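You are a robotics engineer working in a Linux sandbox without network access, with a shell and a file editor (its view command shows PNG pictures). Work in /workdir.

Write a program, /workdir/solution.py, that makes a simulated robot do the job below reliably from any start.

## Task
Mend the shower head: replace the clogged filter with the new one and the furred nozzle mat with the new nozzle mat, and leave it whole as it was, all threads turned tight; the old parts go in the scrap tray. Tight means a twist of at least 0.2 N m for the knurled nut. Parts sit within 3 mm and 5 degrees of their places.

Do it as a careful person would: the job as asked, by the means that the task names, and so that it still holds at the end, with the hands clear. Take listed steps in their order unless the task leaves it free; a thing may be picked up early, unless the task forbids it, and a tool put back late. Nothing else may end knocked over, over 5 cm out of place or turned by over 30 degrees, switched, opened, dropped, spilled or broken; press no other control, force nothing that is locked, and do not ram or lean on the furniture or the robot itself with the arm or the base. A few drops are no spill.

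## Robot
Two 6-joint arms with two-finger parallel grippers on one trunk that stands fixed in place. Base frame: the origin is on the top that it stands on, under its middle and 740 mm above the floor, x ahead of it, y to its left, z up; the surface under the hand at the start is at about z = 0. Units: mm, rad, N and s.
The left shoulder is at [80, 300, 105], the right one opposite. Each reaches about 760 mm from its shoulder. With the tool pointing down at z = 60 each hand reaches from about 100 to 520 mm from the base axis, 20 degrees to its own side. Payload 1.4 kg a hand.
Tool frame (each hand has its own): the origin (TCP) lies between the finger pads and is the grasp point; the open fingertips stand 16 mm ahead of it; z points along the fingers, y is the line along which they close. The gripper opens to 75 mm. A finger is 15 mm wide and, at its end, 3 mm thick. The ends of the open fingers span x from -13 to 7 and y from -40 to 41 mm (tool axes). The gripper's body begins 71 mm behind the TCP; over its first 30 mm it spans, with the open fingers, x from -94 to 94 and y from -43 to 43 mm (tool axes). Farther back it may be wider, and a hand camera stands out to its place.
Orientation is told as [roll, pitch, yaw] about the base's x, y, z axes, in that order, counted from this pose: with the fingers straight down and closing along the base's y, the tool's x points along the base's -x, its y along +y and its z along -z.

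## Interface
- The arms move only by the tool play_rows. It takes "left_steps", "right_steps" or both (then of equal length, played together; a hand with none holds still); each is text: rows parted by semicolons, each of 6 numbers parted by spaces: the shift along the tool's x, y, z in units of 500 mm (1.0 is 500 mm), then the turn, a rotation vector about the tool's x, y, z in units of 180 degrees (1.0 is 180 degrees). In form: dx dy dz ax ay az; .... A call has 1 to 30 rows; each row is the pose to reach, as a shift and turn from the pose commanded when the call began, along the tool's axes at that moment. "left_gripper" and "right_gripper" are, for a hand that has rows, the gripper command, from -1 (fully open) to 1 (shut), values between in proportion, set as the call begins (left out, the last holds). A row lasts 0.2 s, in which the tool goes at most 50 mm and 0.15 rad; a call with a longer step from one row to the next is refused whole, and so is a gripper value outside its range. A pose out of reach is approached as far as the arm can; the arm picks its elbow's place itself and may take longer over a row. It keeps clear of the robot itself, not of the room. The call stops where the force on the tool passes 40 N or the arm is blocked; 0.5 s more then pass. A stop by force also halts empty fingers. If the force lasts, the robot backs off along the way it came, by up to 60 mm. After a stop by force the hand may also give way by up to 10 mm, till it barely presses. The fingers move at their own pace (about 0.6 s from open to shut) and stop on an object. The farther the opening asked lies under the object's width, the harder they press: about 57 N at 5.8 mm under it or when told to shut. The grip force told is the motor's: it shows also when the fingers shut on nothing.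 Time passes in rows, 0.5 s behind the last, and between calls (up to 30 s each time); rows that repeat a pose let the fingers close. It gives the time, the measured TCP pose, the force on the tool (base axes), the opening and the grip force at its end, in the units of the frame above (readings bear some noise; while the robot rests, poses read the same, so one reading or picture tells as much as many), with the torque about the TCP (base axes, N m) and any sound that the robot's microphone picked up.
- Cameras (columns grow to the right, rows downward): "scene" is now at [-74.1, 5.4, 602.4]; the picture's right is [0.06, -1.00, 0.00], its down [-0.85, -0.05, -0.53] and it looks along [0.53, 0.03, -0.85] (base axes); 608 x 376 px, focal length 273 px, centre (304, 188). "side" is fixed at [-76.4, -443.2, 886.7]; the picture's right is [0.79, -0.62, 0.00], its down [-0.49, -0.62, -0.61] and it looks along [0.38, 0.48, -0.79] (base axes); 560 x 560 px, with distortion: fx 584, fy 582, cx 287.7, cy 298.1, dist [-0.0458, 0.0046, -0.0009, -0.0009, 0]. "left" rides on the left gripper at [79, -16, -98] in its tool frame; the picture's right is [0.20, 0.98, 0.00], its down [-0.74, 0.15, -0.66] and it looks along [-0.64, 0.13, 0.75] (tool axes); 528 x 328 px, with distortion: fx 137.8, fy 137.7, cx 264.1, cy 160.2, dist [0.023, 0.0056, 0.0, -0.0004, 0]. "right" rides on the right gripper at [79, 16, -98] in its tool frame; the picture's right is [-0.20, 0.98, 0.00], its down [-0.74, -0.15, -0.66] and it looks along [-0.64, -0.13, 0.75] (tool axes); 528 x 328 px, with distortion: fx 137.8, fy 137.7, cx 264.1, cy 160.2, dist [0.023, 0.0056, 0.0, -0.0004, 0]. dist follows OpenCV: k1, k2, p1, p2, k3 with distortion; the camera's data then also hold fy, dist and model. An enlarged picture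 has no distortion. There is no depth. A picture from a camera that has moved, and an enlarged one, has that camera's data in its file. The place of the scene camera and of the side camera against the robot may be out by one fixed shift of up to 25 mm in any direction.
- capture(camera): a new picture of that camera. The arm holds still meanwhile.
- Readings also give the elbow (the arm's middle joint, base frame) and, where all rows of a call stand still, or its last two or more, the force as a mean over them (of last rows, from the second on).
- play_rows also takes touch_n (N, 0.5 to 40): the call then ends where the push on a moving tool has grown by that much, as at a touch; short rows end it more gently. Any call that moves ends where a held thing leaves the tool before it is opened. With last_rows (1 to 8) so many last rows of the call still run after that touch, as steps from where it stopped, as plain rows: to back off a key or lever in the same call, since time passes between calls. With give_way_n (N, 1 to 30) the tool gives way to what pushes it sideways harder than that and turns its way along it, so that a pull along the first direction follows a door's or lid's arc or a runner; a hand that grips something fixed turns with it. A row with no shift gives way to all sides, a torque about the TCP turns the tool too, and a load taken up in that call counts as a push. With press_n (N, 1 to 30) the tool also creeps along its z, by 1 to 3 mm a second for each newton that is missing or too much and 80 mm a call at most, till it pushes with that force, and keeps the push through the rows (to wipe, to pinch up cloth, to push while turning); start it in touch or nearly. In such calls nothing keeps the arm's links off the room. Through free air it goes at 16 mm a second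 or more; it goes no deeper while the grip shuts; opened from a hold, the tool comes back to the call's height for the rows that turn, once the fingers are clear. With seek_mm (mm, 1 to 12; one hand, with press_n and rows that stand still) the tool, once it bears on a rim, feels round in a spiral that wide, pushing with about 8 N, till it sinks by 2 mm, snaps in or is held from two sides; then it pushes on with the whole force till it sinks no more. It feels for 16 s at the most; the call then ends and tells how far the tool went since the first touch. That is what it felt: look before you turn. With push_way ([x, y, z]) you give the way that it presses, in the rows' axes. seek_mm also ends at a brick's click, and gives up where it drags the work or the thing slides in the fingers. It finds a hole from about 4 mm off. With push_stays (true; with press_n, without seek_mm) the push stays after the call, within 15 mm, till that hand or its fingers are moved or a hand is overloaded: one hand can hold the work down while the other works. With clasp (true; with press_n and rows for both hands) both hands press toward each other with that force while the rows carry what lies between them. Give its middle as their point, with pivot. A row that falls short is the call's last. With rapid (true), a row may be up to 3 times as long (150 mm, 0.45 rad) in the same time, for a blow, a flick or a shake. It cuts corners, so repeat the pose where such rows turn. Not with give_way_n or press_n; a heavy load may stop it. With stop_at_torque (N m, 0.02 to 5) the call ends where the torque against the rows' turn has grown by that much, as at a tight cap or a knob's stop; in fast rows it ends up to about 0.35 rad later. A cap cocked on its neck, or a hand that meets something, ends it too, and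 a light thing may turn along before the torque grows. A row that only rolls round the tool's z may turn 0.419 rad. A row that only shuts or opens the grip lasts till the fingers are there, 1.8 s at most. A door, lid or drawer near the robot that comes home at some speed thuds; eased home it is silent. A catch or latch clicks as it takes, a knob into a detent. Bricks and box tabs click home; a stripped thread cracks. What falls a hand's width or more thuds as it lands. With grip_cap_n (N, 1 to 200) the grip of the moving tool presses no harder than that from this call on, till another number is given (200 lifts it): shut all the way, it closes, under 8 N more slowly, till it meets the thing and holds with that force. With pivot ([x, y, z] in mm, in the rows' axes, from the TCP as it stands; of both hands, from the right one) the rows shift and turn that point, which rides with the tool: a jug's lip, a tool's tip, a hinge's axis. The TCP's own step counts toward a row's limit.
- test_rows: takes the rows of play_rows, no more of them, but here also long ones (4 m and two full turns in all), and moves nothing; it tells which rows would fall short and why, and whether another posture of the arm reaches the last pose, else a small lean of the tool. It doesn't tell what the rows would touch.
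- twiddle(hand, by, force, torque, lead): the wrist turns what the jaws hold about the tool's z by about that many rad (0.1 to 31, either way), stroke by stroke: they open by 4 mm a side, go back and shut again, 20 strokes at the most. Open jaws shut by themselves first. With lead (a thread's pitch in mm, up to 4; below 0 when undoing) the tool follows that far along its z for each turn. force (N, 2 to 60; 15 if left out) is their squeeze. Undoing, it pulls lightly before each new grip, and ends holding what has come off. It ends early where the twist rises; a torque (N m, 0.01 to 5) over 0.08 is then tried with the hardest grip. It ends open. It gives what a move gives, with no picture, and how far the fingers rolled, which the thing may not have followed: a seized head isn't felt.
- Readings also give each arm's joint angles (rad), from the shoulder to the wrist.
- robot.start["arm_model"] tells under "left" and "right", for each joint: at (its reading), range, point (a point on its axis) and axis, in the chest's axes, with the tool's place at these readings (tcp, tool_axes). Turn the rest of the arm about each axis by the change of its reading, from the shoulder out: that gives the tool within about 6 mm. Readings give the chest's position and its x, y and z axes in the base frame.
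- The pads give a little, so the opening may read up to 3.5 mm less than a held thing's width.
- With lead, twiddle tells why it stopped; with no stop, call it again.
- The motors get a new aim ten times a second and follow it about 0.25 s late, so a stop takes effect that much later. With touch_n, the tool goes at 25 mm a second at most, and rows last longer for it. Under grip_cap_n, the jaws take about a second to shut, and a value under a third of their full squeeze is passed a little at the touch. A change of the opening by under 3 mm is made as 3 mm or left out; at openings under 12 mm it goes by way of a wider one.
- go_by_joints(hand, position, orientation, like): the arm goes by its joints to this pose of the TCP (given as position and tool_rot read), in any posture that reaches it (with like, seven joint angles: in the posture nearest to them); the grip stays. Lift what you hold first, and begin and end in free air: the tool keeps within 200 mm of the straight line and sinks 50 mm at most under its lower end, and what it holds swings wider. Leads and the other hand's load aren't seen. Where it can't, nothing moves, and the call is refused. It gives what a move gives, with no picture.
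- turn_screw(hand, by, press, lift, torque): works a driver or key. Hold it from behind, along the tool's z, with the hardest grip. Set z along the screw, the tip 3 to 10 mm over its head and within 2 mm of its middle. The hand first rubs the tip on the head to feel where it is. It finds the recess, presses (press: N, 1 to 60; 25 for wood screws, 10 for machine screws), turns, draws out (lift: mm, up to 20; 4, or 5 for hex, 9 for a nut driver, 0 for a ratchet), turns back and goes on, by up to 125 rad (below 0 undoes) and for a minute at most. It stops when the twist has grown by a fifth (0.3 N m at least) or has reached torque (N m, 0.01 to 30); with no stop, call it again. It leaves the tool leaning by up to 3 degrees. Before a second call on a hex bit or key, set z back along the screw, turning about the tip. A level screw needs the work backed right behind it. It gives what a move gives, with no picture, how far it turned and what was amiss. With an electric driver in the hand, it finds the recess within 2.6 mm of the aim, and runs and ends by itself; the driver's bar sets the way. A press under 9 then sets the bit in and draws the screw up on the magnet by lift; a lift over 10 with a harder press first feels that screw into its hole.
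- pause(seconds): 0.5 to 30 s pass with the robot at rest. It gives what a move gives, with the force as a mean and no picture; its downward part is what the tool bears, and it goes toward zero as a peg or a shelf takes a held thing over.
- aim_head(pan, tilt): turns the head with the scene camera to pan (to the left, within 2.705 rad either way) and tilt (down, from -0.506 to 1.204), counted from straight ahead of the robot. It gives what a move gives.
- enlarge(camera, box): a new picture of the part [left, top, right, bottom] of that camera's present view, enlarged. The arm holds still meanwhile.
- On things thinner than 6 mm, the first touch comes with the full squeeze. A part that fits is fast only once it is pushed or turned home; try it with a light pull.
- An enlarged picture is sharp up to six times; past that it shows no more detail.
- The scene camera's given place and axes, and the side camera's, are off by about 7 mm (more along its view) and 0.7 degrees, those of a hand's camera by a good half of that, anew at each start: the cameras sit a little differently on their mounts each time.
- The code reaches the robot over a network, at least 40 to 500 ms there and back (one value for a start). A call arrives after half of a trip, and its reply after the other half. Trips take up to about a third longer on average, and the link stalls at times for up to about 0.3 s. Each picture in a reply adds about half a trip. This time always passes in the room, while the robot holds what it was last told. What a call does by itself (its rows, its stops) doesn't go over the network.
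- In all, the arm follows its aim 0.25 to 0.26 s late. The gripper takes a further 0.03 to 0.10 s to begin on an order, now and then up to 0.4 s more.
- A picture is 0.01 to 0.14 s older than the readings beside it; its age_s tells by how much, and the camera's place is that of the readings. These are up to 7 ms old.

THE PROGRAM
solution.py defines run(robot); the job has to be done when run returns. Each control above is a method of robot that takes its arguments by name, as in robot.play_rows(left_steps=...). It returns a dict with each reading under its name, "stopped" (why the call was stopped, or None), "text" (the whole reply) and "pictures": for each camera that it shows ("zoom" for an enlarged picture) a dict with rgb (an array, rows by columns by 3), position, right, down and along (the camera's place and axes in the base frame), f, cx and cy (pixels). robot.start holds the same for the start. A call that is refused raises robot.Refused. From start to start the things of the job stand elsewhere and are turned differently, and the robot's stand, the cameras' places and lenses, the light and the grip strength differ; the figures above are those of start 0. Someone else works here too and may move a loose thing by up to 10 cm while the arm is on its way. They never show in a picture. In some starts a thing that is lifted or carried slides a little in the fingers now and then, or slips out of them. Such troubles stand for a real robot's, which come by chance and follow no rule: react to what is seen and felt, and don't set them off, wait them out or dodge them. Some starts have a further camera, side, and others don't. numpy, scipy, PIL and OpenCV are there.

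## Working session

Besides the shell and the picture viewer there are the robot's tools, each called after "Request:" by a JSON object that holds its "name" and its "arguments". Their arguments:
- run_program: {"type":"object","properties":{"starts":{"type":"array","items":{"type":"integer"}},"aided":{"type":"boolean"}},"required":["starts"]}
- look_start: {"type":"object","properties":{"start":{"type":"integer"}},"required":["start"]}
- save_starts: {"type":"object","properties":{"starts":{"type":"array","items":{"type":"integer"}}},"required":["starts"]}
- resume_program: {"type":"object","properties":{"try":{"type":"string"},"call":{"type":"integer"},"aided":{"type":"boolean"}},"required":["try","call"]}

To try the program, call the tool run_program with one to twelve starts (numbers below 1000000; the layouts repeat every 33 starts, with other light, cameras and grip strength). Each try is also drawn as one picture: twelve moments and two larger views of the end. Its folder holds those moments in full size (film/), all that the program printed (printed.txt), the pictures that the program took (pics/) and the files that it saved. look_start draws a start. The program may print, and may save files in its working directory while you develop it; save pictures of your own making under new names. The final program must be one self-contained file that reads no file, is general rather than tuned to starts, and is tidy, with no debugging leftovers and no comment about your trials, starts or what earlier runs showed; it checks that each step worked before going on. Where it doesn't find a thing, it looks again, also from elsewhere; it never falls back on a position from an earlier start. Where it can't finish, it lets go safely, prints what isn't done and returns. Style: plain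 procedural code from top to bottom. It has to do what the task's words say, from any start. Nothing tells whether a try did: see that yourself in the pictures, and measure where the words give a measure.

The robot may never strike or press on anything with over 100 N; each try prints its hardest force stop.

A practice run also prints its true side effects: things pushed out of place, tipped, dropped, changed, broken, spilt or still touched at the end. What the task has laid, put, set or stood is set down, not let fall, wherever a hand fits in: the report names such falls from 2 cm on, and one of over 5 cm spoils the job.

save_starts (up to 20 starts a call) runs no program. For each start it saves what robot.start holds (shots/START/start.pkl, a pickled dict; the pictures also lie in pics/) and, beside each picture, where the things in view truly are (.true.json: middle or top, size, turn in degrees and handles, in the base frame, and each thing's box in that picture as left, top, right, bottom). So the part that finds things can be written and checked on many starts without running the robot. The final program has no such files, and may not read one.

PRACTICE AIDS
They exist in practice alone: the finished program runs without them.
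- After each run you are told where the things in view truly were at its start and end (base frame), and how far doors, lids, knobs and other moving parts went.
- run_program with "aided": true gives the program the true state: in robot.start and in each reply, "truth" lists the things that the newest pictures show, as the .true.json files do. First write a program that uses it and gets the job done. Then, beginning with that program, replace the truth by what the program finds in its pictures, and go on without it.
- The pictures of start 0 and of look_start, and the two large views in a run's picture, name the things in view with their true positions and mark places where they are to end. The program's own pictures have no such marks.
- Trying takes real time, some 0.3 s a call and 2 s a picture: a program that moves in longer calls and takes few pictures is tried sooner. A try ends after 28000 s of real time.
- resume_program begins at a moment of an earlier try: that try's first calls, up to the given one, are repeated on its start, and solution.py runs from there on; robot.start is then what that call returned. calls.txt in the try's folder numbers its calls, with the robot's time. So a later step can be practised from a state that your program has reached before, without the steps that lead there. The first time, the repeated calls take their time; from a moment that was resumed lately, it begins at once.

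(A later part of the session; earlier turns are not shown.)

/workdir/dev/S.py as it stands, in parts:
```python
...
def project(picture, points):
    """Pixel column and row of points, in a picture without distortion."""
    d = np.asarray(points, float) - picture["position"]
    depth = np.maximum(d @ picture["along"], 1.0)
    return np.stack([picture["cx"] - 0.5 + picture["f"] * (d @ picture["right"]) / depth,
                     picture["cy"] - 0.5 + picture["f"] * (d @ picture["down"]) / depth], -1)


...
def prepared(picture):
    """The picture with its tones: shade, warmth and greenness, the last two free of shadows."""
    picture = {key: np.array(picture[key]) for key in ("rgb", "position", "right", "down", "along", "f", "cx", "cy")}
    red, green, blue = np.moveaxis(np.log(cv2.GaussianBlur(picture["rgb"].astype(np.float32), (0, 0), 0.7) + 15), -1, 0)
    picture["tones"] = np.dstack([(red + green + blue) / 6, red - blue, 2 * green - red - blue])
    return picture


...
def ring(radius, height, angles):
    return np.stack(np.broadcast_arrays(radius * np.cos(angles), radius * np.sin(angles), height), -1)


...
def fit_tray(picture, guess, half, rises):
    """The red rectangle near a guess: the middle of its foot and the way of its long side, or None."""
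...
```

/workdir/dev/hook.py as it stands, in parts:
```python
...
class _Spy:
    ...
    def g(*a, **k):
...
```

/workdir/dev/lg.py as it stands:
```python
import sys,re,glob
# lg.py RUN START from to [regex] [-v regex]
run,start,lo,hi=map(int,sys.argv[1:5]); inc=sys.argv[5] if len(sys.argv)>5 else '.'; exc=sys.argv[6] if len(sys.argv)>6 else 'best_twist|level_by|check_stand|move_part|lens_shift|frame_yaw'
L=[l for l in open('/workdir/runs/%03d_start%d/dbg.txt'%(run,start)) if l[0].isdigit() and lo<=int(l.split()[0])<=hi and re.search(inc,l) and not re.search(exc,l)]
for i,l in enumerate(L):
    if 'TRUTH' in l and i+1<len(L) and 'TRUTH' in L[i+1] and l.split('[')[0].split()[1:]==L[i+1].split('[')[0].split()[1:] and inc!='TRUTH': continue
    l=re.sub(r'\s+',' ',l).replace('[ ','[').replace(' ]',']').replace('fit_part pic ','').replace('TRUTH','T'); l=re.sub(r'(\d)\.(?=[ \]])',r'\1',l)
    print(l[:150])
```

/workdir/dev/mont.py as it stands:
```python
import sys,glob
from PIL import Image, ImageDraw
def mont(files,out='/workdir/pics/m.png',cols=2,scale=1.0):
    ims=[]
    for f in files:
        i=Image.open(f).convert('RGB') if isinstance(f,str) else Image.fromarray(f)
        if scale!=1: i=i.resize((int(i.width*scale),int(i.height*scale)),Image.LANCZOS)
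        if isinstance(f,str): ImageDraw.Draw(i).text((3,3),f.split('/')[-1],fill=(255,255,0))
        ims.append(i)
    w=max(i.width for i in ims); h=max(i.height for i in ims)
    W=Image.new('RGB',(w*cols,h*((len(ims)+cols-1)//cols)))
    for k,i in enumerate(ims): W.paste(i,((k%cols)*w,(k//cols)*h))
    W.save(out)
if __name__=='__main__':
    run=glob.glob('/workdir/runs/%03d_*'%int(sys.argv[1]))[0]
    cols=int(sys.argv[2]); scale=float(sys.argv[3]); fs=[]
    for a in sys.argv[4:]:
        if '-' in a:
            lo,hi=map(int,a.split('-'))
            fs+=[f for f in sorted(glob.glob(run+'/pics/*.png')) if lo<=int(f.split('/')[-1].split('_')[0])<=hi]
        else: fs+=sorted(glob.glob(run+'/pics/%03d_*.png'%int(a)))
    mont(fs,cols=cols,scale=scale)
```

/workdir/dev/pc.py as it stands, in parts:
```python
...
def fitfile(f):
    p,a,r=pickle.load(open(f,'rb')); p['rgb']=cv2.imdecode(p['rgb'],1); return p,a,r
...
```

```bash
cd /workdir/dev && sed -n 421,900p p3_job.py; cat ed.py build.sh hook.py
```

```text
        raise Trouble("the %s is not seen in the hand" % arm["held"])
    arm["tip"] = (fit["place"] - tcp) @ axes
    if kind in ("mat", "frame"):
        arm["lean"] = lean_of(fit["axes"][:, 2], axes)
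        arm["spin"] = (mat_yaw(fit) + np.pi / 6 if kind == "mat" else frame_yaw(fit)) - hand_yaw(arm)


# ---------------------------------------------------------------- taking and setting down

def holds(arm, name):
    return -4.5 < reading(arm, "opening") - GRIP_WIDTH[kind_of(name)] < 1.5


def note_held(arm, name):
    arm["held"] = name
    arm["tip"] = FINGERTIPS + (GRIP_HEIGHT[kind_of(name)] if name else 0) * arm["lean"][:, 2]


def grasp(arm, name, grip, twist):
    """Bring the fingertips down round a part to the place of the grip, and shut them."""
    grip = grip + 4 * abs(arm["lean"][0, 2]) * UP
    set_fingers(arm, GRIP_WIDTH[kind_of(name)] + 18)
    glide(arm, grip + 20 * UP, twist, 12)
    settle(arm, grip + 20 * UP, twist, 1.5)
    glide(arm, grip, twist, 5)
    if tip_place(arm)[2] > grip[2] + 6:
        raise Trouble("the fingers do not get down beside the " + name)
    settle(arm, grip, twist, 1.0)
    set_fingers(arm, 0)
    if not holds(arm, name):
        let_go(arm, name)
        raise Trouble("the fingers did not get the " + name)


def let_go(arm, name):
    set_fingers(arm, min(75, max(GRIP_WIDTH[kind_of(name)], reading(arm, "opening")) + 16))
    note_held(arm, None)
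    glide(arm, tip_place(arm) + 25 * UP, hand_twist(arm), 6)


def lay_down(arm, place, twist):
    """Set the held part down at a place; gives where it lies."""
    name = arm["held"]
    start = place + (18 + 15 * abs(arm["lean"][0, 2])) * UP
    glide(arm, start, twist, 10)
    if not place[2] - 28 < sink(arm, start, twist, place[2] - 30) < start[2] - 1:
        raise Trouble("the %s finds no level rest" % name)
    place = tip_place(arm)
    let_go(arm, name)
    return place


def set_aside(job, arm, also_for=()):
    name = arm["held"]
    place = free_spot(job, name, [arm, *also_for])
    twist = go_over(job, arm, name, place)
    check_grip(arm)
    job["places"][name] = lay_down(arm, place, twist)


def sight_part(job, arm, name, fit):
    """Note where a fitted part lies; gives its place and its axis."""
    askew = fit["axes"][2, 2] < np.cos(0.07 if arm["stand"] else 0.22) and name != "nut"
    trust = 1.0 if radius_of(name) > 50 else 0.5 * (name != "nut" and arm["stand"] is None)
    job["places"][name] = level_by(arm, fit, 0.0 if askew or fit["place"][2] > 50 else trust)
    return job["places"][name], fit["axes"][:, 2] if askew else UP


def close_in(job, arm, name):
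    """Bring the open hand over a loose part, looking till it lies right under it; gives the twist and the last fit."""
    kind, place, axis, misses = kind_of(name), job["places"][name], UP, 0
    place = np.r_[place[:2], 88 * (apart(place, stand_place(job, arm)) < 60)]
    for _ in range(8):
        twist = go_over(job, arm, name, place, axis)
        set_fingers(arm, GRIP_WIDTH[kind] + 18)
        first = look_around(job, arm, kind, place)
        if first["share"] < 0.35 + 0.15 * (kind == "nut"):
            job["failed grips"].append((arm["hand"], twist))
            misses += 1
            if misses < 3:
                continue
            job["false leads"].append(job["places"].pop(name))
            raise Trouble("the %s is not where it was thought to be" % name)
        before, axis_before = place, axis
        place, axis = sight_part(job, arm, name, first)
        by_tray = tray_gap(place, job["tray"]["place"], job["tray"]["yaw"]) < 40
        if apart(place, before) > 12 or axis @ axis_before < np.cos(0.15) or by_tray and not sight_tray(job, arm):
            continue
        glide(arm, place + (28 + 20 * np.arccos(axis[2])) * UP, twist, 12)
        second = look_at_loose(arm, kind, place, 25)
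        job["failed grips"].append((arm["hand"], twist))
        if second["share"] > 0.6 * first["share"] and apart(second["place"], place) < 12:
            return twist, second
    raise Trouble("the %s does not stay in one place" % name)


def grasp_tumbled_nut(job, arm, fit):
    """Grip a nut that lies on its cap or on its side with a leaning hand; gives the twist and the nut's axis."""
    place, axis = fit["place"] * [1, 1, 0], -UP
    if fit["kind"] == "lying nut":
        travel(job, arm, place, wrapped(np.arctan2(*fit["way"][1::-1]) - polar(arm, place)[1], np.pi))
        fit = fit_lying_nut(hand_picture(arm, place, 55), place, 20)
        place, axis = fit["place"], -fit["way"] if shows_bore(fit) else fit["way"]
    twist = go_over(job, arm, "nut", place, axis)
    place = place + 7 * hand_pose(arm)[1][:, 2] * [1, 1, 0]
    set_fingers(arm, 54)
    glide(arm, place + 32 * UP, twist, 10)
    settle(arm, place + 32 * UP, twist, 1.5)
    glide(arm, place + (sink(arm, place + 30 * UP, twist, -12) + 3) * UP, twist)
    set_fingers(arm, 0)
    if not holds(arm, "nut"):
        raise Trouble("the fingers did not get the nut")
    return twist, axis


def pick_up(job, arm, name):
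    """Take a loose part up; tells whether it lay level, and so is fit to be used as it is held."""
    kind = kind_of(name)
    if arm["stand"] is None and apart(job["places"][name], job["places"]["head"]) < 150:
        learn_stand(job, arm, [WORK_TWIST * arm["side"]])
    reset_level(arm)
    twist, fit = close_in(job, arm, name)
    place, axis = sight_part(job, arm, name, fit)
    clear = place[2] < 50 and (kind != "nut" or fit["share"] > 0.8)
    if fit["kind"] == "lying nut" or kind == "nut" and clear and is_upturned(fit):
        twist, axis = grasp_tumbled_nut(job, arm, fit)
    else:
        grasp(arm, name, place + (GRIP_HEIGHT[kind] + 4) * axis + 4 * hand_pose(arm)[1][:, 2], twist)
    note_held(arm, name)
    del job["places"][name], job["failed grips"][:]
    glide(arm, tip_place(arm) + 22 * UP, twist, 6)
    if axis[2] < 1:
        arm["lean"] = lean_of(axis, hand_pose(arm)[1])
        go_over(job, arm, name, place)
    check_grip(arm)
    return clear and axis[2] == 1


def grip_on_stud(job, arm, name):
    """Get the uppermost part on the stud into the hand, undoing it if it is the nut."""
    kind, twist = kind_of(name), WORK_TWIST * arm["side"]
    fit = check_stand(job, arm)
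    if kind == "nut":
        job.setdefault("spokes", frame_yaw(fit))
        unscrew(job, arm)
    else:
        raised = fit["miss"][2] * (fit["kind"] == kind and fit["miss"][2] > SEAT_PLAY[kind])
        grasp(arm, name, stand_place(job, arm, twist) + (SEAT[kind] + raised + GRIP_HEIGHT[kind]) * UP, twist)
    note_held(arm, job["stack"].pop())


def take_off(job, arm, name):
    """Take the uppermost part off the stud."""
    grip_on_stud(job, arm, name)
    twist = hand_twist(arm)
    foot = stand_place(job, arm, twist)
    if name == "frame":
        # A mat that rises with the frame is shaken off while the stud still guides it.
        for height in (STUD_TOP - 3, STUD_TOP + 2, STUD_TOP + 7):
            glide(arm, foot + height * UP, twist, 3)
            settle(arm, foot + height * UP, twist, 0.8)
    glide(arm, foot + (STUD_TOP + (27 if name == "frame" else 12)) * UP, twist, 3)
    if not holds(arm, name):
        raise Trouble("the %s stayed on the stud" % name)


def find_again(job, name):
    """Look for a lost part all over the table, and then under the frame, to which a mat can cling."""
    try:
        find(job, [name])
    except Trouble:
        if "frame" not in job["places"]:
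            raise
        job["places"][name] = job["places"]["frame"]
        move_part(job, "frame", set_aside)


def choose_taker(job, arm, name):
    """The arm that is to take a part up: this one, unless the other is much better placed."""
    head = job["places"]["head"]
    if name in job["stack"]:
        return arm if reaches(arm, head, 20) else job["main"]
    if name not in job["places"]:
        find_again(job, name)
    place = job["places"][name]
    if apart(place, head) < 50:
        return job["main"]
    able = [other for other in job["arms"] if reaches(other, place)] or [nearest_arm(job, place)]
    return max(able, key=lambda other: rated_grips(job, other, name, place)[0][0] + 14 * (other is arm))


def fetch(job, arm, name):
    """Get a part upright into this hand, by way of a free place on the table if need be."""
    for _ in range(5):
        taker, level = next((other for other in job["arms"] if other["held"] == name), None), True
        if taker is None:
            taker = choose_taker(job, arm, name)
            if name in job["stack"]:
                take_off(job, taker, name)
            else:
                level = pick_up(job, taker, name)
        if taker is arm and level and arm["lean"][2, 2] > np.cos(0.1):
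            return
        set_aside(job, taker, [arm])
    raise Trouble("the %s cannot be handed over" % name)


def scrap(job, arm):
    """Lay the held part on the tray's floor, the mat toward one end and the filter at the other."""
    name, settled = arm["held"], False
    for _ in range(6):
        tray = job["tray"]
        ways = ring(np.array([1, -1]), 0, tray["yaw"])
        if name == "old mat":
            job["filter end"] = min(ways, key=lambda way: abs(polar(arm, tray["place"] + 64 * way)[0] - 300))
        way = max(ways, key=lambda way: way @ job["filter end"])
        place = tray["place"] + (-24 if name == "old mat" else 60) * way + TRAY_FLOOR * UP
        if settled:
            break
        go_over(job, arm, name, place)
        check_grip(arm)
        settled = sight_tray(job, arm)
    place = job["places"][name] = lay_down(arm, place, hand_twist(arm))
    glide(arm, place + 60 * UP, hand_twist(arm))
    sight_tray(job, arm)
    if tray_gap(place, job["tray"]["place"], job["tray"]["yaw"]) > 5 - radius_of(name):
        raise Trouble("the %s does not lie in the tray" % name)


# ---------------------------------------------------------------- the stud and its thread

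def search_pattern(step):
    """Offsets to try in turn round a hole's expected place."""
    return ring(step * np.sqrt(np.arange(10) / 2), 0, np.arange(10) * 2.4)


def mounting_twist(job, arm, near):
    """The twist near this one at which the held part has the turn that the shower head's parts had."""
    period = {"mat": np.pi / 3, "frame": 2 * np.pi / 3}.get(kind_of(arm["held"]))
    if period is None:
        return near
    twist = near + wrapped(job["spokes"] - arm["spin"] - polar(arm, stand_place(job, arm, near))[1] - near, period)
    return twist - np.sign(twist) * period * (abs(twist) > 1.9)


def thread_on(job, arm):
    """Work the held part down the stud, minding how it sits in the fingers; tells whether it is on the stud."""
    kind = kind_of(arm["held"])
    mouth, seated = STUD_TOP - HOLE_HEIGHT[kind], SEAT[kind] + SEAT_PLAY[kind]
    for offset in search_pattern(1.5):
        check_grip(arm)
        twist = mounting_twist(job, arm, hand_twist(arm))
        foot = stand_place(job, arm, twist) + offset
        height = tip_place(arm)[2] - foot[2]
        if height < seated and abs(twist - hand_twist(arm)) < 0.04:
            break
        start = foot + (mouth + 5 if height > mouth - 4 else height + 2) * UP
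        glide(arm, start, twist, 4)
        if height > mouth - 4:
            settle(arm, start, twist)
        height = work_down(arm, start, twist, foot[2] + seated) - foot[2]
    return height < mouth - 4


def mount(job, arm):
    """Put the held part on its seat and see that it lies there."""
    name, kind = arm["held"], kind_of(arm["held"])
    if apart(tip_place(arm), stand_place(job, arm, hand_twist(arm))) > 10:
        go_to_stand(job, arm, mounting_twist(job, arm, WORK_TWIST * arm["side"]))
    if not thread_on(job, arm):
        set_aside(job, arm)
        raise Trouble("the %s does not go onto the stud" % name)
    job["stack"].append(name)
    let_go(arm, name)
    fit = check_stand(job, arm)
    if fit["kind"] != kind or abs(fit["miss"][2]) > SEAT_PLAY[kind]:
        raise Trouble("the %s does not sit on its seat" % name)


def roll(job, arm, twists, heights, offset=0.0, **limits):
    """Turn the hand about the stud from one twist and height to another."""
    count = int(abs(twists[1] - twists[0]) / 0.14) + 2
    twists = np.linspace(*twists, count)
    places = [stand_place(job, arm, twist) + offset + height * UP for twist, height in zip(twists, np.linspace(*heights, count))]
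    play(arm, along(arm, places, twists), **limits)


def grip_nut(job, arm, twist, raised):
    """Take a new grip on the nut, which stands so far over its seat; gives the height of the grip."""
    height = SEAT["nut"] + GRIP_HEIGHT["nut"] + raised
    set_fingers(arm, 50)
    roll(job, arm, (hand_twist(arm), twist), (tip_place(arm)[2] - stand_place(job, arm, twist)[2], height))
    for _ in range(3):
        settle(arm, stand_place(job, arm, twist) + height * UP, twist, 1.2)
        set_fingers(arm, 0)
        if holds(arm, "nut"):
            return height
        height += 2 if reading(arm, "opening") > GRIP_WIDTH["nut"] else -3
        set_fingers(arm, 50)
    raise Trouble("the fingers do not get the nut")


def comes_off(arm):
    """Pull lightly on the nut; the hand stays up if the nut follows."""
    start, twist, joints = tip_place(arm), hand_twist(arm), arm["joints"]
    glide(arm, start + 8 * UP, twist, 3)
    if tip_place(arm)[2] - start[2] > 4 and holds(arm, "nut"):
        return True
    play(arm, [joints] * 2)
    return False


def unscrew(job, arm):
    """Undo the nut stroke by stroke till it comes off."""
    lead = PITCH * STROKE / np.pi
    for stroke in range(30):
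        height = grip_nut(job, arm, -STROKE, min(0.9 * lead * stroke, 7))
        roll(job, arm, (-STROKE, STROKE), (height, height + lead))
        if comes_off(arm):
            return
    raise Trouble("the nut does not come off")


def start_nut(job, arm):
    """Set the held nut on the stud and turn it till its thread has taken."""
    for offset in search_pattern(2.2)[:7]:
        go_to_stand(job, arm, STROKE)
        foot = stand_place(job, arm, STROKE) + offset
        glide(arm, foot + (STUD_TOP + 8) * UP, STROKE)
        settle(arm, foot + (STUD_TOP + 6) * UP, STROKE)
        height = sink(arm, foot + (STUD_TOP + 6) * UP, STROKE, foot[2] + SEAT["nut"]) - foot[2]
        if height < SEAT["nut"] + 1:
            continue
        roll(job, arm, (STROKE, -STROKE), (height - 4, height - 5), offset)
        roll(job, arm, (-STROKE, -STROKE), (height - 5, height - 1), offset)
        if not comes_off(arm):
            job["stack"].append("nut")
            let_go(arm, "nut")
            return
    set_aside(job, arm)
    raise Trouble("the nut's thread does not take")


def tighten(job, arm):
    """Run the nut down till it has stood against the torque in two strokes running."""
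    lead, free_torques, firm = PITCH * STROKE / np.pi, [], 0
    while firm < 2:
        raised = max(0, 6.5 - lead * len(free_torques))
        height = grip_nut(job, arm, STROKE, raised)
        try:
            roll(job, arm, (STROKE, -STROKE), (height, height - min(lead, raised)), stop_at_torque=TIGHT)
        except Trouble:
            pass
        torque = reading(arm, "ft_torque")[2]
        if "torque" in str(arm["reply"]["stopped"]) or torque > np.median(free_torques[:8] or torque) + TIGHT:
            firm += 1
        else:
            free_torques, firm = free_torques + [torque], 0
        if len(free_torques) > 24:
            raise Trouble("the nut does not come tight")
    let_go(arm, "nut")
    if len(free_torques) < 8:
        raise Trouble("the nut binds before it is down")


def fasten(job, arm):
    start_nut(job, arm)
    tighten(job, arm)


# ---------------------------------------------------------------- the job

def on_stud(job, name):
    """Whether the part is the uppermost on the stud: the nut by feel, the others by sight."""
    arm = job["main"]
    fit = check_stand(job, arm)
    if name != "nut":
        return fit["kind"] == kind_of(name) and fit["share"] > (0.4 if fit["kind"] == "filter" else 0.55)
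    glide(arm, stand_place(job, arm, hand_twist(arm)) + (SEAT["nut"] + 9) * UP, hand_twist(arm), 5)
    set_fingers(arm, 18)
    felt = holds(arm, name)
    let_go(arm, name)
    return felt


def recover(job, name):
    """Take stock after a mishap: is the part in a hand, on the stud or loose?"""
    for arm in job["arms"]:
        if arm["held"] and holds(arm, name):
            return
        if arm["held"]:
            job["places"][name] = tip_place(arm)
        if arm["held"] or reading(arm, "grip_force") > 5:
            let_go(arm, name)
    if name in job["stack"]:
        job["stack"].remove(name)
        job["places"][name] = job["places"]["head"]
    if name in job["places"] and apart(job["places"][name], job["places"]["head"]) < 35 and on_stud(job, name):
        job["stack"].append(name)
        del job["places"][name]


def move_part(job, name, put):
    """Bring one part to where it belongs, trying again after a mishap."""
    job["false leads"], job["failed grips"] = [], []
    for attempt in range(10):
        arm = job["main"]
        if put is scrap and not reaches(arm, job["tray"]["place"], 20):
            arm = nearest_arm(job, job["tray"]["place"])
        try:
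            if attempt:
                recover(job, name)
            if put is mount and name in job["stack"]:
                grip_on_stud(job, arm, name)
            fetch(job, arm, name)
            put(job, arm)
            return
        except Trouble:
            if attempt == 9:
                raise


def prepare(job):
    """Clear the view, calibrate the hands' cameras and find the things of the job."""
    for arm in job["arms"]:
        start = tip_place(arm)
        glide(arm, np.r_[start[:2], max(start[2], 135)], hand_twist(arm))
        glide(arm, np.r_[arm["foot"], 150] + ring(195, 0, 0.2 * arm["side"]), 0.0, 30)
        calibrate_camera(arm)
        glide(arm, tip_place(arm), 0.0)
        arm["parked"] = True
    find(job, ["head"])
    arm = job["main"] = nearest_arm(job, job["places"]["head"])
    learn_stand(job, arm, [0.0, -STROKE * arm["side"], STROKE * arm["side"]])
    job["scene shift"] = (stand_place(job, arm) - job["places"]["head"]) * [1, 1, 0]
    job["places"]["head"] = job["places"]["head"] + job["scene shift"]
    find(job, ["tray", "new mat", "new filter"])
    map_table(job)


def withdraw(job, arm):
    """Set down what the hand still holds and take the hand clear."""
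    try:
        if arm["held"] and arm["held"] not in job["stack"]:
            set_aside(job, arm)
        set_fingers(arm, 75)
        park(job, arm)
    except (Trouble, job["robot"].Refused) as trouble:
        print("The %s hand is not back in its place: %s." % (arm["hand"], trouble))


def run(robot):
    job = {"robot": robot, "arms": [make_arm(robot, "left"), make_arm(robot, "right")],
           "stack": ["old filter", "old mat", "frame", "nut"], "places": {}, "false leads": [], "failed grips": [],
           "scene shift": np.zeros(3), "bare": np.zeros(TABLE.shape[:2], bool), "tall": np.zeros(TABLE.shape[:2], bool)}
    steps = [("unscrewing the nut", "nut", set_aside), ("taking the frame off", "frame", set_aside),
             ("scrapping the furred mat", "old mat", scrap), ("scrapping the clogged filter", "old filter", scrap),
             ("fitting the new filter", "new filter", mount), ("fitting the new mat", "new mat", mount),
             ("refitting the frame", "frame", mount), ("tightening the nut", "nut", fasten)]
    try:
        prepare(job)
        while steps:
            move_part(job, *steps[0][1:])
            del steps[0]
        print("The shower head is mended.")
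    except (Trouble, robot.Refused) as trouble:
        print("Not done: %s, because %s." % (", ".join(step[0] for step in steps), trouble))
    for arm in sorted(job["arms"], key=lambda arm: arm["parked"]):
        withdraw(job, arm)
import re
def sub(f,a,b,n=1):
    s=open('/workdir/dev/'+f).read(); assert s.count(a)>=1,('missing',f,a[:60]); assert n==0 or s.count(a)==n,('count',s.count(a),a[:60]); open('/workdir/dev/'+f,'w').write(s.replace(a,b))
def fn(f,name,new):
    s=open('/workdir/dev/'+f).read(); m=re.search(r'^def %s\(.*?(?=\n\n\n|\n*\Z)'%name,s,re.S|re.M); assert m,name
    open('/workdir/dev/'+f,'w').write(s[:m.start()]+new.strip('\n')+s[m.end():] if new else s[:m.start()]+s[m.end()+3:])
M,V,J='p1_motion.py','p2_vision.py','p3_job.py'
cd /workdir/dev
if [ "$1" = final ]; then cat p1_motion.py p2_vision.py p3_job.py > ../solution.py; else cat p1_motion.py p2_vision.py p3_job.py $1 hook.py > ../solution.py; fi
cat p1_motion.py p2_vision.py p3_job.py > S.py; cd ..; python3 -c "import solution"; wc -l dev/S.py


# ---- development hook
import pickle as _pk, time as _tm
np.set_printoptions(precision=2, suppress=True, linewidth=200)
_N = [0]; _T = {}
def log(*a):
    print(_N[0], *a, file=open("dbg.txt", "a"))
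class _Spy:
    def __init__(s, r): s.r = r; s.start = r.start; s.Refused = r.Refused; _pk.dump((0, 'start', {}, _strip(r.start)), open('log.pkl', 'ab'))
    def __getattr__(s, n):
        def f(**k):
            _N[0] += 1
            r = getattr(s.r, n)(**k)
            _pk.dump((_N[0], n, k, _strip(r)), open('log.pkl', 'ab'))
            for t in r.get('truth', []):
                if 'centre' in t and 'leaf' not in t['name']:
                    v = [int(x) for x in (*t['centre'], t['yaw'], t['tilt'])]
                    if _T.get(t['name']) != v: _T[t['name']] = v; log('      TRUTH', t['name'], v)
            if r.get('stopped'): log('STOPPED', r['stopped'])
            x = [l for l in r['text'].split('\n') if l.strip() and not l.startswith(('left_', 'right_', 'chest', 'head pan', 't:', 'right joints', 'left joints', 'stops so far', 'stopped in'))]
            if x and n == 'play_rows': log('TEXT', x)
            return r
        return f
def _strip(r):
    d = {k: v for k, v in r.items() if k != 'pictures'}
    d['pictures'] = {c: {k: v for k, v in p.items() if k != 'rgb'} for c, p in r.get('pictures', {}).items()}
    return d
_run = run
def run(robot):
    _run(_Spy(robot))
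def _brief(v):
        if 'hand' in v: return v['hand'][0].upper()
        if 'arms' in v: return ''
        if 'share' in v: return 'fit%s tilt%s %.2f' % (v['place'].round(1), np.degrees(turn_between(np.eye(3), v['axes']))[:2].round(1), v['share'])
        if 'rgb' in v: return 'pic'
        return '{' + ' '.join(_brief(x) for x in v.values()) + '}'
    if isinstance(v, np.ndarray): return str(v.round(1)) if v.size < 8 else 'arr'
    if isinstance(v, (float, np.floating)): return '%.2f' % v
    if v is ASKEW: return 'ASKEW'
    if isinstance(v, (tuple, list)): return '(' + ' '.join(_brief(x) for x in v) + ')'
    return getattr(v, '__name__', str(v))
_D = [0]
def _wrap(n, pre=False):
    f = globals()[n]
    def g(*a, **k):
        head = ' ' * _D[0] + n + ' ' + ' '.join(_brief(x) for x in a)
        if pre: log(head)
        _D[0] += 1
        try: r = f(*a, **k)
        except Trouble as e:
            if not hasattr(e, 'told'): log(head, 'TROUBLE', e); e.told = 1
            raise
        finally: _D[0] -= 1
        arm = next((x for x in a if isinstance(x, dict) and 'hand' in x), None)
        x = ''
        if n in ('work_up', 'settle', 'rub', 'sink', 'roll', 'comes_off', 'grasp', 'grip_nut'): x = 'at%s F%s Tz%.2f o%.1f g%.0f' % (tip_place(arm).round(1), reading(arm, 'force').round(), reading(arm, 'ft_torque')[2], reading(arm, 'opening'), reading(arm, 'grip_force'))
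        if n == 'check_grip': x = 'tip%s lean%s spin%.1f' % (arm['tip'].round(1), np.degrees(turn_between(np.eye(3), arm['lean']))[:2].round(1), np.degrees(arm['spin']))
        if n == 'level_by': x = np.degrees(arm['slack'][4:6]).round(1)
        if n in ('fit_part', 'fit_tray'):
            p = {k: v for k, v in a[0].items() if k != 'tones'}; p['rgb'] = cv2.imencode('.png', p['rgb'])[1]
            _pk.dump((p, a[1:], r and {k: v for k, v in r.items() if k != 'picture'}), open('fit_%04d_%s.pkl' % (_N[0], a[1] if n == 'fit_part' else 'tray'), 'wb'))
        if n in ('fit_lying_nut',):
            p = {k: v for k, v in a[0].items() if k != 'tones'}; p['rgb'] = cv2.imencode('.png', p['rgb'])[1]
            _pk.dump((p, a[1:], r), open('%s_%04d.pkl' % (n, _N[0]), 'wb'))
        if not pre: log(head, '->', _brief(r) if r is not None else '', x)
        return r
    g.__name__ = n; globals()[n] = g
for _n in 'move_part pick_up take_off set_aside scrap mount start_nut tighten find check_stand recover'.split():
    if _n in globals(): _wrap(_n, True)
for _n in 'work_up fit_part fit_tray spot settle sink roll comes_off grasp check_grip level_by free_spot go_over choose_taker rub lens_shift frame_yaw fit_lying_nut shows_bore is_upturned grasp_tumbled_nut sight_tray'.split():
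    if _n in globals(): _wrap(_n)

_mt = map_table
def map_table(job):
    r = _mt(job); cv2.imwrite('map_%04d.png' % _N[0], np.dstack([job['bare'] * 120, job['bare'] * 120, job['tall'] * 255]).astype(np.uint8)); return r
_rg = rated_grips
def rated_grips(job, arm, *a):
    r = _rg(job, arm, *a); log('   rated', arm['hand'], np.round(r[0], 1)); return r
```

```bash
cd /workdir/dev && cat pc.py && python3 pc.py 33 3 3 0.6 206 210 214 28:206 28:210 28:214; python3 lg.py 33 3 195 260 | cut -c1-200 | head -70
```

```text
import pickle,glob,sys,numpy as np,cv2
from mont import mont
def calls(run,start):
    f=open('/workdir/runs/%03d_start%d/log.pkl'%(run,start),'rb'); L=[]
    while 1:
        try: L.append(pickle.load(f))
        except EOFError: return L
def fitfile(f):
    p,a,r=pickle.load(open(f,'rb')); p['rgb']=cv2.imdecode(p['rgb'],1); return p,a,r
def fits(run,start,n): return fitfile(glob.glob('/workdir/runs/%03d_start%d/fit_%04d_*.pkl'%(run,start,n))[0])
def drawn(p,a,r):
    import S
    im=p['rgb'].copy()
    if r and 'axes' in r:
        for rad,h in S.CIRCLES[a[0]]:
            for u in S.project(p,r['place']+S.ring(rad,h,np.arange(0,6.28,.12))@r['axes'].T): cv2.circle(im,u.round().astype(int).tolist(),0,(0,255,0),2)
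    elif r:
        for u in S.project(p,r['place']+np.array([[x,y,25] for x in(-100,100) for y in (-80,80)])@S.turn(r['yaw']*S.UP).T): cv2.circle(im,u.round().astype(int).tolist(),3,(0,255,0),-1)
    return im
if __name__=='__main__':
    run,start,cols=map(int,sys.argv[1:4]); L=[]
    for a in sys.argv[5:]:
        if ':' in a: start,a=a.split(':'); start=int(start)
        try: L.append(drawn(*fits(run,start,int(a))))
        except IndexError: L+=glob.glob('/workdir/runs/%03d_start%d/pics/%03d_*.png'%(run,start,int(a)))
    mont(L,cols=cols,scale=float(sys.argv[4]))
def inl(p,r,scale=3,pad=15):
    import S
    P=S.prepared(p); u=S.project(p,r['place']+S.ring(S.CIRCLES[r['kind']][0][0]+pad,5,np.arange(0,6.28,.12))@r['axes'].T)
    lo=np.maximum(u.min(0),0).astype(int); hi=np.minimum(u.max(0),p['rgb'].shape[1::-1]).astype(int)
    im=cv2.resize(p['rgb'][lo[1]:hi[1],lo[0]:hi[0]],None,fx=scale,fy=scale,interpolation=cv2.INTER_CUBIC)
    for rad,h in S.CIRCLES[r['kind']]:
        L,n=S.edge_lines(P,rad,h,r['place'],r['axes'],1); eye=(p['position']-r['place'])@r['axes']; l=L@r['axes']; q=eye+l*(h-eye[2])/l[:,2:]
        for pt,m in zip(S.project(p,p['position']+100*L),np.hypot(q[:,0],q[:,1])-rad): cv2.circle(im,((pt-lo+.5)*scale).astype(int).tolist(),0,(0,255,0) if abs(m)<.33 else (0,0,255),2)
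    return im
196 settle R [248.7 -67.9 85.6] -1.20 1.00 -> at[248.3 -67.8 86.3] F[-1 1 1] Tz-0.03 o40.7 g0 
197 T furred nozzle mat [251, -65, 86, -91, 0] 
197 grasp R old mat [248.7 -67.9 85.6] -1.20 -> at[248.2 -66.9 86.3] F[1 -1 1] Tz0.00 o21.7 g51 
198 T furred nozzle mat [251, -65, 126, -91, 0] 
198 scrap R 
198 rated right [31 -1.2 0] 
200 T furred nozzle mat [259, -271, 147, -131, 1] 
200 go_over R old mat [253.5 -272.1 -4] -> -1.17 
201 mat [255 -272.5 139.9] 12 8 -> fit[254.9 -272.9 139.1] tilt[0.3 0.7] 0.77 
201 check_grip R -> tip[0.2 -0.3 22.3] lean[0.5 0.6] spin271.3 
202 fit_tray pic [256 -296 -0] 260 arr -> {0.79 [232 -184 0] 1.73} 
202 sight_tray R -> False 
202 rated right [31 -1.2 0] 
204 T furred nozzle mat [238, -206, 137, -112, 1] 
204 go_over R old mat [235.8 -207.7 4] -> -1.17 
205 mat [234.2 -207.4 129.5] 12 8 -> fit[234.1 -207.2 129.4] tilt[0.3 0.3] 0.76 
205 check_grip R -> tip[0.5 -0.2 22.4] lean[0.7 0.6] spin388.8 
206 T clogged filter [251, -65, 73, -92, 0] 
206 fit_tray pic [232 -184 0] 260 arr -> {0.67 [248 -308 -16] 1.68} 
206 sight_tray R -> False 
206 rated right [31 -1.2 0] 
208 T furred nozzle mat [248, -282, 120, -134, 1] 
208 go_over R old mat [245.5 -284.1 -12] -> -1.17 
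209 mat [244.6 -283.5 112] 12 8 -> fit[244.5 -283.3 111.8] tilt[0.3 0.3] 0.77 
209 check_grip R -> tip[0.7 -0.2 22.6] lean[0.6 0.6] spin421.1 
210 fit_tray pic [248 -308 -0] 260 arr -> {0.87 [236 -184 0] 1.68} 
210 sight_tray R -> False 
210 rated right [31 -1.2 0] 
212 T furred nozzle mat [240, -208, 136, -112, 1] 
212 go_over R old mat [238.5 -207.9 4] -> -1.17 
213 mat [236.7 -208.6 128] 12 8 -> fit[236.8 -208.9 128.4] tilt[0.1 0.4] 0.77 
213 check_grip R -> tip[0.4 -0.4 22.2] lean[0.6 0.5] spin268.3 
214 fit_tray pic [236 -184 0] 260 arr -> {0.68 [248 -308 -16] 1.68} 
214 sight_tray R -> False 
214 rated right [31 -1.2 0] 
216 T furred nozzle mat [249, -283, 120, -134, 1] 
216 go_over R old mat [245.5 -284.1 -12] -> -1.17 
217 mat [244.7 -284 112.1] 12 8 -> fit[244.9 -283.7 111.9] tilt[0.3 0.3] 0.75 
217 check_grip R -> tip[0.6 -0 22.4] lean[0.6 0.7] spin421.1 
218 fit_tray pic [248 -308 -0] 260 arr -> {0.88 [236 -184 0] 1.68} 
218 sight_tray R -> False 
218 rated right [31 -1.2 0] 
220 T furred nozzle mat [240, -207, 136, -112, 1] 
220 go_over R old mat [238.5 -207.9 4] -> -1.17 
221 mat [236.6 -208.1 128.8] 12 8 -> fit[236.7 -208.6 129] tilt[0.2 0.3] 0.77 
221 check_grip R -> tip[0.2 -0.3 22.2] lean[0.6 0.5] spin389.3 
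222 fit_tray pic [236 -184 0] 260 arr -> {0.69 [248 -308 -16] 1.68} 
222 sight_tray R -> False 
224 T furred nozzle mat [242, -205, 32, -112, 1] 
225 sink R [238.5 -207.9 22.1] -1.17 -26.00 -> 24.96 at[237.6 -206.1 25.1] F[-2 -0 -1] Tz0.02 o21.7 g52 
225 scrap R TROUBLE the old mat finds no level rest 
225 recover old mat 
225 scrap R 
225 rated right [31 -1.2 0] 
227 T furred nozzle mat [248, -281, 119, -134, 1] 
227 go_over R old mat [245.5 -284.1 -12] -> -1.17 
228 T furred nozzle mat [248, -282, 119, -134, 1] 
228 mat [244.4 -283.2 111.4] 12 8 -> fit[244.2 -282.8 111.2] tilt[0.8 1] 0.75 
228 check_grip R -> tip[0.6 -0.3 22.4] lean[0.9 1.4] spin300.5 
229 fit_tray pic [248 -308 -0] 260 arr -> {0.87 [232 -184 0] 1.73} 
229 sight_tray R -> False 
229 rated right [31 -1.2 0] 
231 T furred nozzle mat [237, -207, 135, -111, 1] 
231 go_over R old mat [235.8 -207.7 4] -> -1.17 
232 mat [234.1 -208.4 127.4] 12 8 -> fit[233.8 -208.5 127.7] tilt[0.5 0.3] 0.78 
232 check_grip R -> tip[0.8 -0.5 22.1] lean[0.9 1.5] spin150.1 
233 fit_tray pic [232 -184 0] 260 arr -> {0.67 [248 -308 -16] 1.68} 
233 sight_tray R -> False 
233 rated right [31 -1.2 0] 
235 T furred nozzle mat [248, -282, 120, -133, 1] 
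```

View /workdir/pics/m.png

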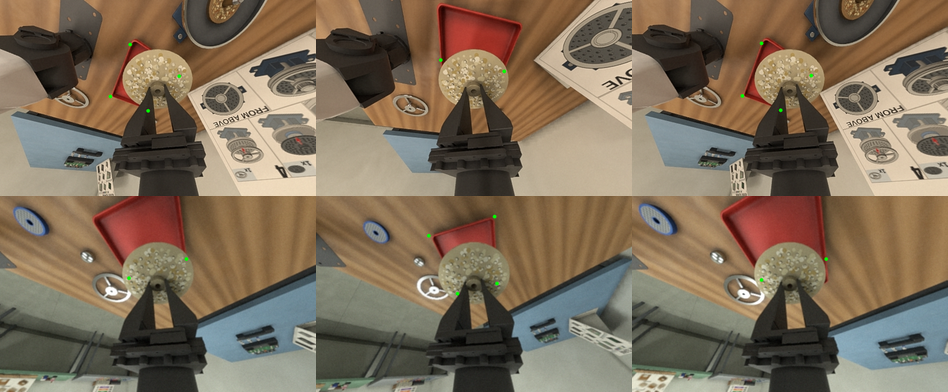

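```bash
cd /workdir/dev && cat > t50.py <<'EOF'
import glob,re,sys,os,numpy as np,cv2,S,pc
rows=[]
for d in sorted(glob.glob('/workdir/runs/03[0-3]_start*')):
    if not os.path.exists(d+'/dbg.txt'): continue
    T=[(int(m[1]),np.array(eval(m[2]))) for m in re.finditer(r'(\d+) +TRUTH scrap tray (\[.*\])',open(d+'/dbg.txt').read())]
    if not T: continue
    for f in sorted(glob.glob(d+'/fit_*_tray.pkl')):
        n=int(f.split('_')[-2]); g=glob.glob(d+'/fit_%04d_mat.pkl'%(n-1))
        if not g: continue
        p,a,r=pc.fitfile(f); _,_,m=pc.fitfile(g[0])
        if a[1]!=260: continue
        t=[v for k,v in T if k<=n][-1]
        P=S.prepared(p)
        u=S.project(P,m['place']+S.ring(57+4,np.array([[0],[8]]),np.arange(0,6.3,.2))).reshape(-1,2)
        cv2.fillConvexPoly(P['tones'],cv2.convexHull(u.astype(np.int32)),(np.nan,)*3)
        r2=S.fit_tray(P,*a)
        e=lambda r: np.linalg.norm(r['place'][:2]-t[:2]) if r else 999
        rows.append((d[-12:],n,round(m['place'][2]),round(e(r)),round(e(r2)),r2 and round(r2['score'],2),r2 and r2['place'][2]))
for r in rows:
    if max(r[3:5])>14: print(r)
a=np.array([r[3:5] for r in rows]); print(len(a),np.median(a,0),(a>14).sum(0))
EOF
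time python3 t50.py
```

```text
('s/033_start2', 203, 97, 23, 23, np.float64(0.94), np.float64(4.0))
('s/033_start2', 207, 125, 59, 23, np.float64(0.94), np.float64(8.0))
('s/033_start2', 211, 141, 23, 23, np.float64(0.93), np.float64(4.0))
('s/033_start2', 215, 125, 59, 23, np.float64(0.94), np.float64(4.0))
('s/033_start2', 219, 141, 23, 23, np.float64(0.94), np.float64(0.0))
('s/033_start2', 223, 124, 59, 23, np.float64(0.94), np.float64(8.0))
('/033_start27', 200, 103, 32, 32, np.float64(0.9), np.float64(8.0))
('/033_start27', 204, 80, 83, 61, np.float64(0.95), np.float64(8.0))
('/033_start27', 208, 134, 42, 41, np.float64(0.88), np.float64(0.0))
('/033_start27', 212, 108, 144, 32, np.float64(0.86), np.float64(12.0))
('/033_start27', 216, 190, 32, 999, None, None)
('/033_start27', 220, 80, 103, 88, np.float64(0.98), np.float64(8.0))
('/033_start28', 206, 113, 64, 9, np.float64(0.96), np.float64(0.0))
('/033_start28', 214, 90, 64, 9, np.float64(0.97), np.float64(0.0))
('/033_start28', 222, 91, 64, 9, np.float64(0.97), np.float64(0.0))
('s/033_start3', 202, 139, 103, 9, np.float64(0.95), np.float64(0.0))
('s/033_start3', 206, 129, 23, 999, None, None)
('s/033_start3', 210, 112, 102, 9, np.float64(0.95), np.float64(0.0))
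('s/033_start3', 214, 128, 23, 999, None, None)
('s/033_start3', 218, 112, 102, 9, np.float64(0.95), np.float64(0.0))
('s/033_start3', 222, 129, 23, 999, None, None)
('s/033_start3', 229, 111, 103, 9, np.float64(0.95), np.float64(0.0))
('s/033_start3', 233, 128, 23, 999, None, None)
('s/033_start3', 237, 111, 102, 9, np.float64(0.95), np.float64(0.0))
('s/033_start3', 241, 128, 19, 999, None, None)
('s/033_start3', 245, 113, 107, 9, np.float64(0.95), np.float64(0.0))
('s/033_start3', 249, 128, 23, 999, None, None)
('s/033_start3', 257, 111, 102, 9, np.float64(0.95), np.float64(0.0))
('s/033_start3', 261, 129, 5, 999, None, None)
('s/033_start3', 265, 123, 119, 9, np.float64(0.94), np.float64(0.0))
('s/033_start3', 269, 127, 999, 999, None, None)
('/033_start60', 215, 107, 36, 36, np.float64(0.92), np.float64(8.0))
('/033_start60', 219, 61, 36, 36, np.float64(0.92), np.float64(8.0))
('/033_start61', 197, 100, 76, 9, np.float64(0.97), np.float64(4.0))
('/033_start61', 201, 179, 113, 8, np.float64(0.94), np.float64(4.0))
('/033_start61', 205, 205, 999, 999, None, None)
53 [23. 11.] [35 23]
real	0m42.606s
user	0m40.834s
sys	0m0.226s
```

```bash
cd /workdir/dev && for s in 2 27 60; do grep -h "TRUTH scrap\|fit_tray\|TRUTH furred" ../runs/033_start$s/dbg.txt | cut -c1-110 | head -22; echo; done; python3 pc.py 33 2 3 0.6 203 27:200 204 220 60:215 219
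```

```text
1       TRUTH furred nozzle mat [113, -116, 85, 84, 0]
1       TRUTH scrap tray [223, 102, 13, 87, 0]
38  fit_tray pic [200.   0.   0.] 700 (-8) -> {0.90 [208. 108.  -8.] 1.52} 
161       TRUTH furred nozzle mat [113, -117, 85, 84, 0]
162       TRUTH furred nozzle mat [113, -117, 86, 84, 0]
197       TRUTH furred nozzle mat [113, -116, 86, 82, 0]
198       TRUTH furred nozzle mat [114, -116, 126, 82, 0]
200       TRUTH furred nozzle mat [248, 125, 57, 74, 0]
201       TRUTH furred nozzle mat [229, 128, 100, 75, 5]
203    fit_tray pic [208. 108.  -0.] 260 arr -> {0.85 [200. 100.   4.] 1.52} 
205       TRUTH furred nozzle mat [220, 120, 128, 76, 7]
207    fit_tray pic [200. 100.   0.] 260 arr -> {0.83 [164. 104.   8.] 1.57} 
209       TRUTH furred nozzle mat [183, 126, 144, 81, 9]
211    fit_tray pic [164. 104.   0.] 260 arr -> {0.72 [200. 100.   4.] 1.52} 
213       TRUTH furred nozzle mat [221, 121, 128, 76, 7]
215    fit_tray pic [200. 100.   0.] 260 arr -> {0.83 [164. 104.  12.] 1.57} 
217       TRUTH furred nozzle mat [182, 127, 143, 81, 10]
219    fit_tray pic [164. 104.   0.] 260 arr -> {0.74 [200. 100.   0.] 1.52} 
221       TRUTH furred nozzle mat [221, 120, 128, 76, 7]
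222       TRUTH furred nozzle mat [221, 120, 128, 76, 8]
223    fit_tray pic [200. 100.   0.] 260 arr -> {0.84 [164. 104.   8.] 1.57} 
224       TRUTH furred nozzle mat [219, 122, 22, 76, 1]

1       TRUTH furred nozzle mat [291, 54, 85, -84, 0]
1       TRUTH scrap tray [256, -129, 13, -45, 0]
31  fit_tray pic [200.   0.   0.] 700 (-8) -> {0.91 [ 248. -124.   -8.] 2.36} 
151       TRUTH furred nozzle mat [291, 55, 85, -91, 0]
152       TRUTH furred nozzle mat [291, 55, 86, -91, 0]
192       TRUTH furred nozzle mat [291, 54, 86, -91, 0]
196       TRUTH furred nozzle mat [292, 53, 122, -91, 4]
198       TRUTH furred nozzle mat [261, -108, 102, -101, 0]
200    fit_tray pic [ 248. -124.   -0.] 260 arr -> {0.88 [ 224. -132.    8.] 2.36} 
202       TRUTH furred nozzle mat [273, -149, 80, -110, 0]
204    fit_tray pic [ 224. -132.    0.] 260 arr -> {0.92 [184. -88.   8.] 2.30} 
206       TRUTH furred nozzle mat [233, -109, 133, -96, 0]
208    fit_tray pic [184. -88.   0.] 260 arr -> {0.82 [ 220. -108.  -12.] 0.79} 
210       TRUTH furred nozzle mat [235, -126, 108, -99, 0]
212    fit_tray pic [ 220. -108.   -0.] 260 arr -> {0.82 [140. -44.   8.] 2.36} 
214       TRUTH furred nozzle mat [189, -62, 190, -91, 9]
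216    fit_tray pic [140. -44.   0.] 260 arr -> {0.88 [ 224. -128.   12.] 2.36} 
218       TRUTH furred nozzle mat [274, -145, 81, -117, 1]
220    fit_tray pic [ 224. -128.    0.] 260 arr -> {0.95 [168. -76.   8.] 2.36} 
221       TRUTH furred nozzle mat [273, -147, 35, -117, 1]
222       TRUTH furred nozzle mat [274, -147, 32, -117, 1]
223       TRUTH furred nozzle mat [274, -147, 29, -117, 1]

1       TRUTH furred nozzle mat [291, 54, 85, -84, 0]
1       TRUTH scrap tray [256, -129, 13, -45, 0]
45  fit_tray pic [200.   0.   0.] 700 (-8) -> {0.91 [ 248. -124.   -8.] 2.36} 
170       TRUTH furred nozzle mat [291, 54, 85, -92, 0]
209       TRUTH furred nozzle mat [291, 54, 86, -92, 0]
211       TRUTH furred nozzle mat [290, 54, 123, -92, 4]
213       TRUTH furred nozzle mat [263, -106, 106, -102, 0]
215    fit_tray pic [ 248. -124.   -0.] 260 arr -> {0.89 [ 220. -132.    8.] 2.36} 
217       TRUTH furred nozzle mat [270, -149, 61, -110, 0]
218       TRUTH furred nozzle mat [269, -149, 61, -110, 0]
219       TRUTH furred nozzle mat [269, -149, 60, -110, 0]
219    fit_tray pic [ 220. -132.    0.] 260 arr -> {0.89 [ 220. -128.    8.] 2.36} 
220       TRUTH furred nozzle mat [273, -147, 32, -110, 1]
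221       TRUTH furred nozzle mat [273, -146, 28, -110, 1]
222       TRUTH furred nozzle mat [272, -146, 26, -110, 1]
223       TRUTH furred nozzle mat [273, -146, 23, -110, 1]
224       TRUTH furred nozzle mat [273, -146, 19, -110, 1]
225       TRUTH furred nozzle mat [273, -146, 17, -110, 1]
226       TRUTH furred nozzle mat [273, -146, 14, -110, 1]
227       TRUTH furred nozzle mat [272, -146, 12, -110, 1]
230       TRUTH furred nozzle mat [272, -146, 12, -110, 0]
233    fit_tray pic [ 220. -128.    0.] 260 arr -> {0.94 [ 220. -128.    8.] 2.36} 
```

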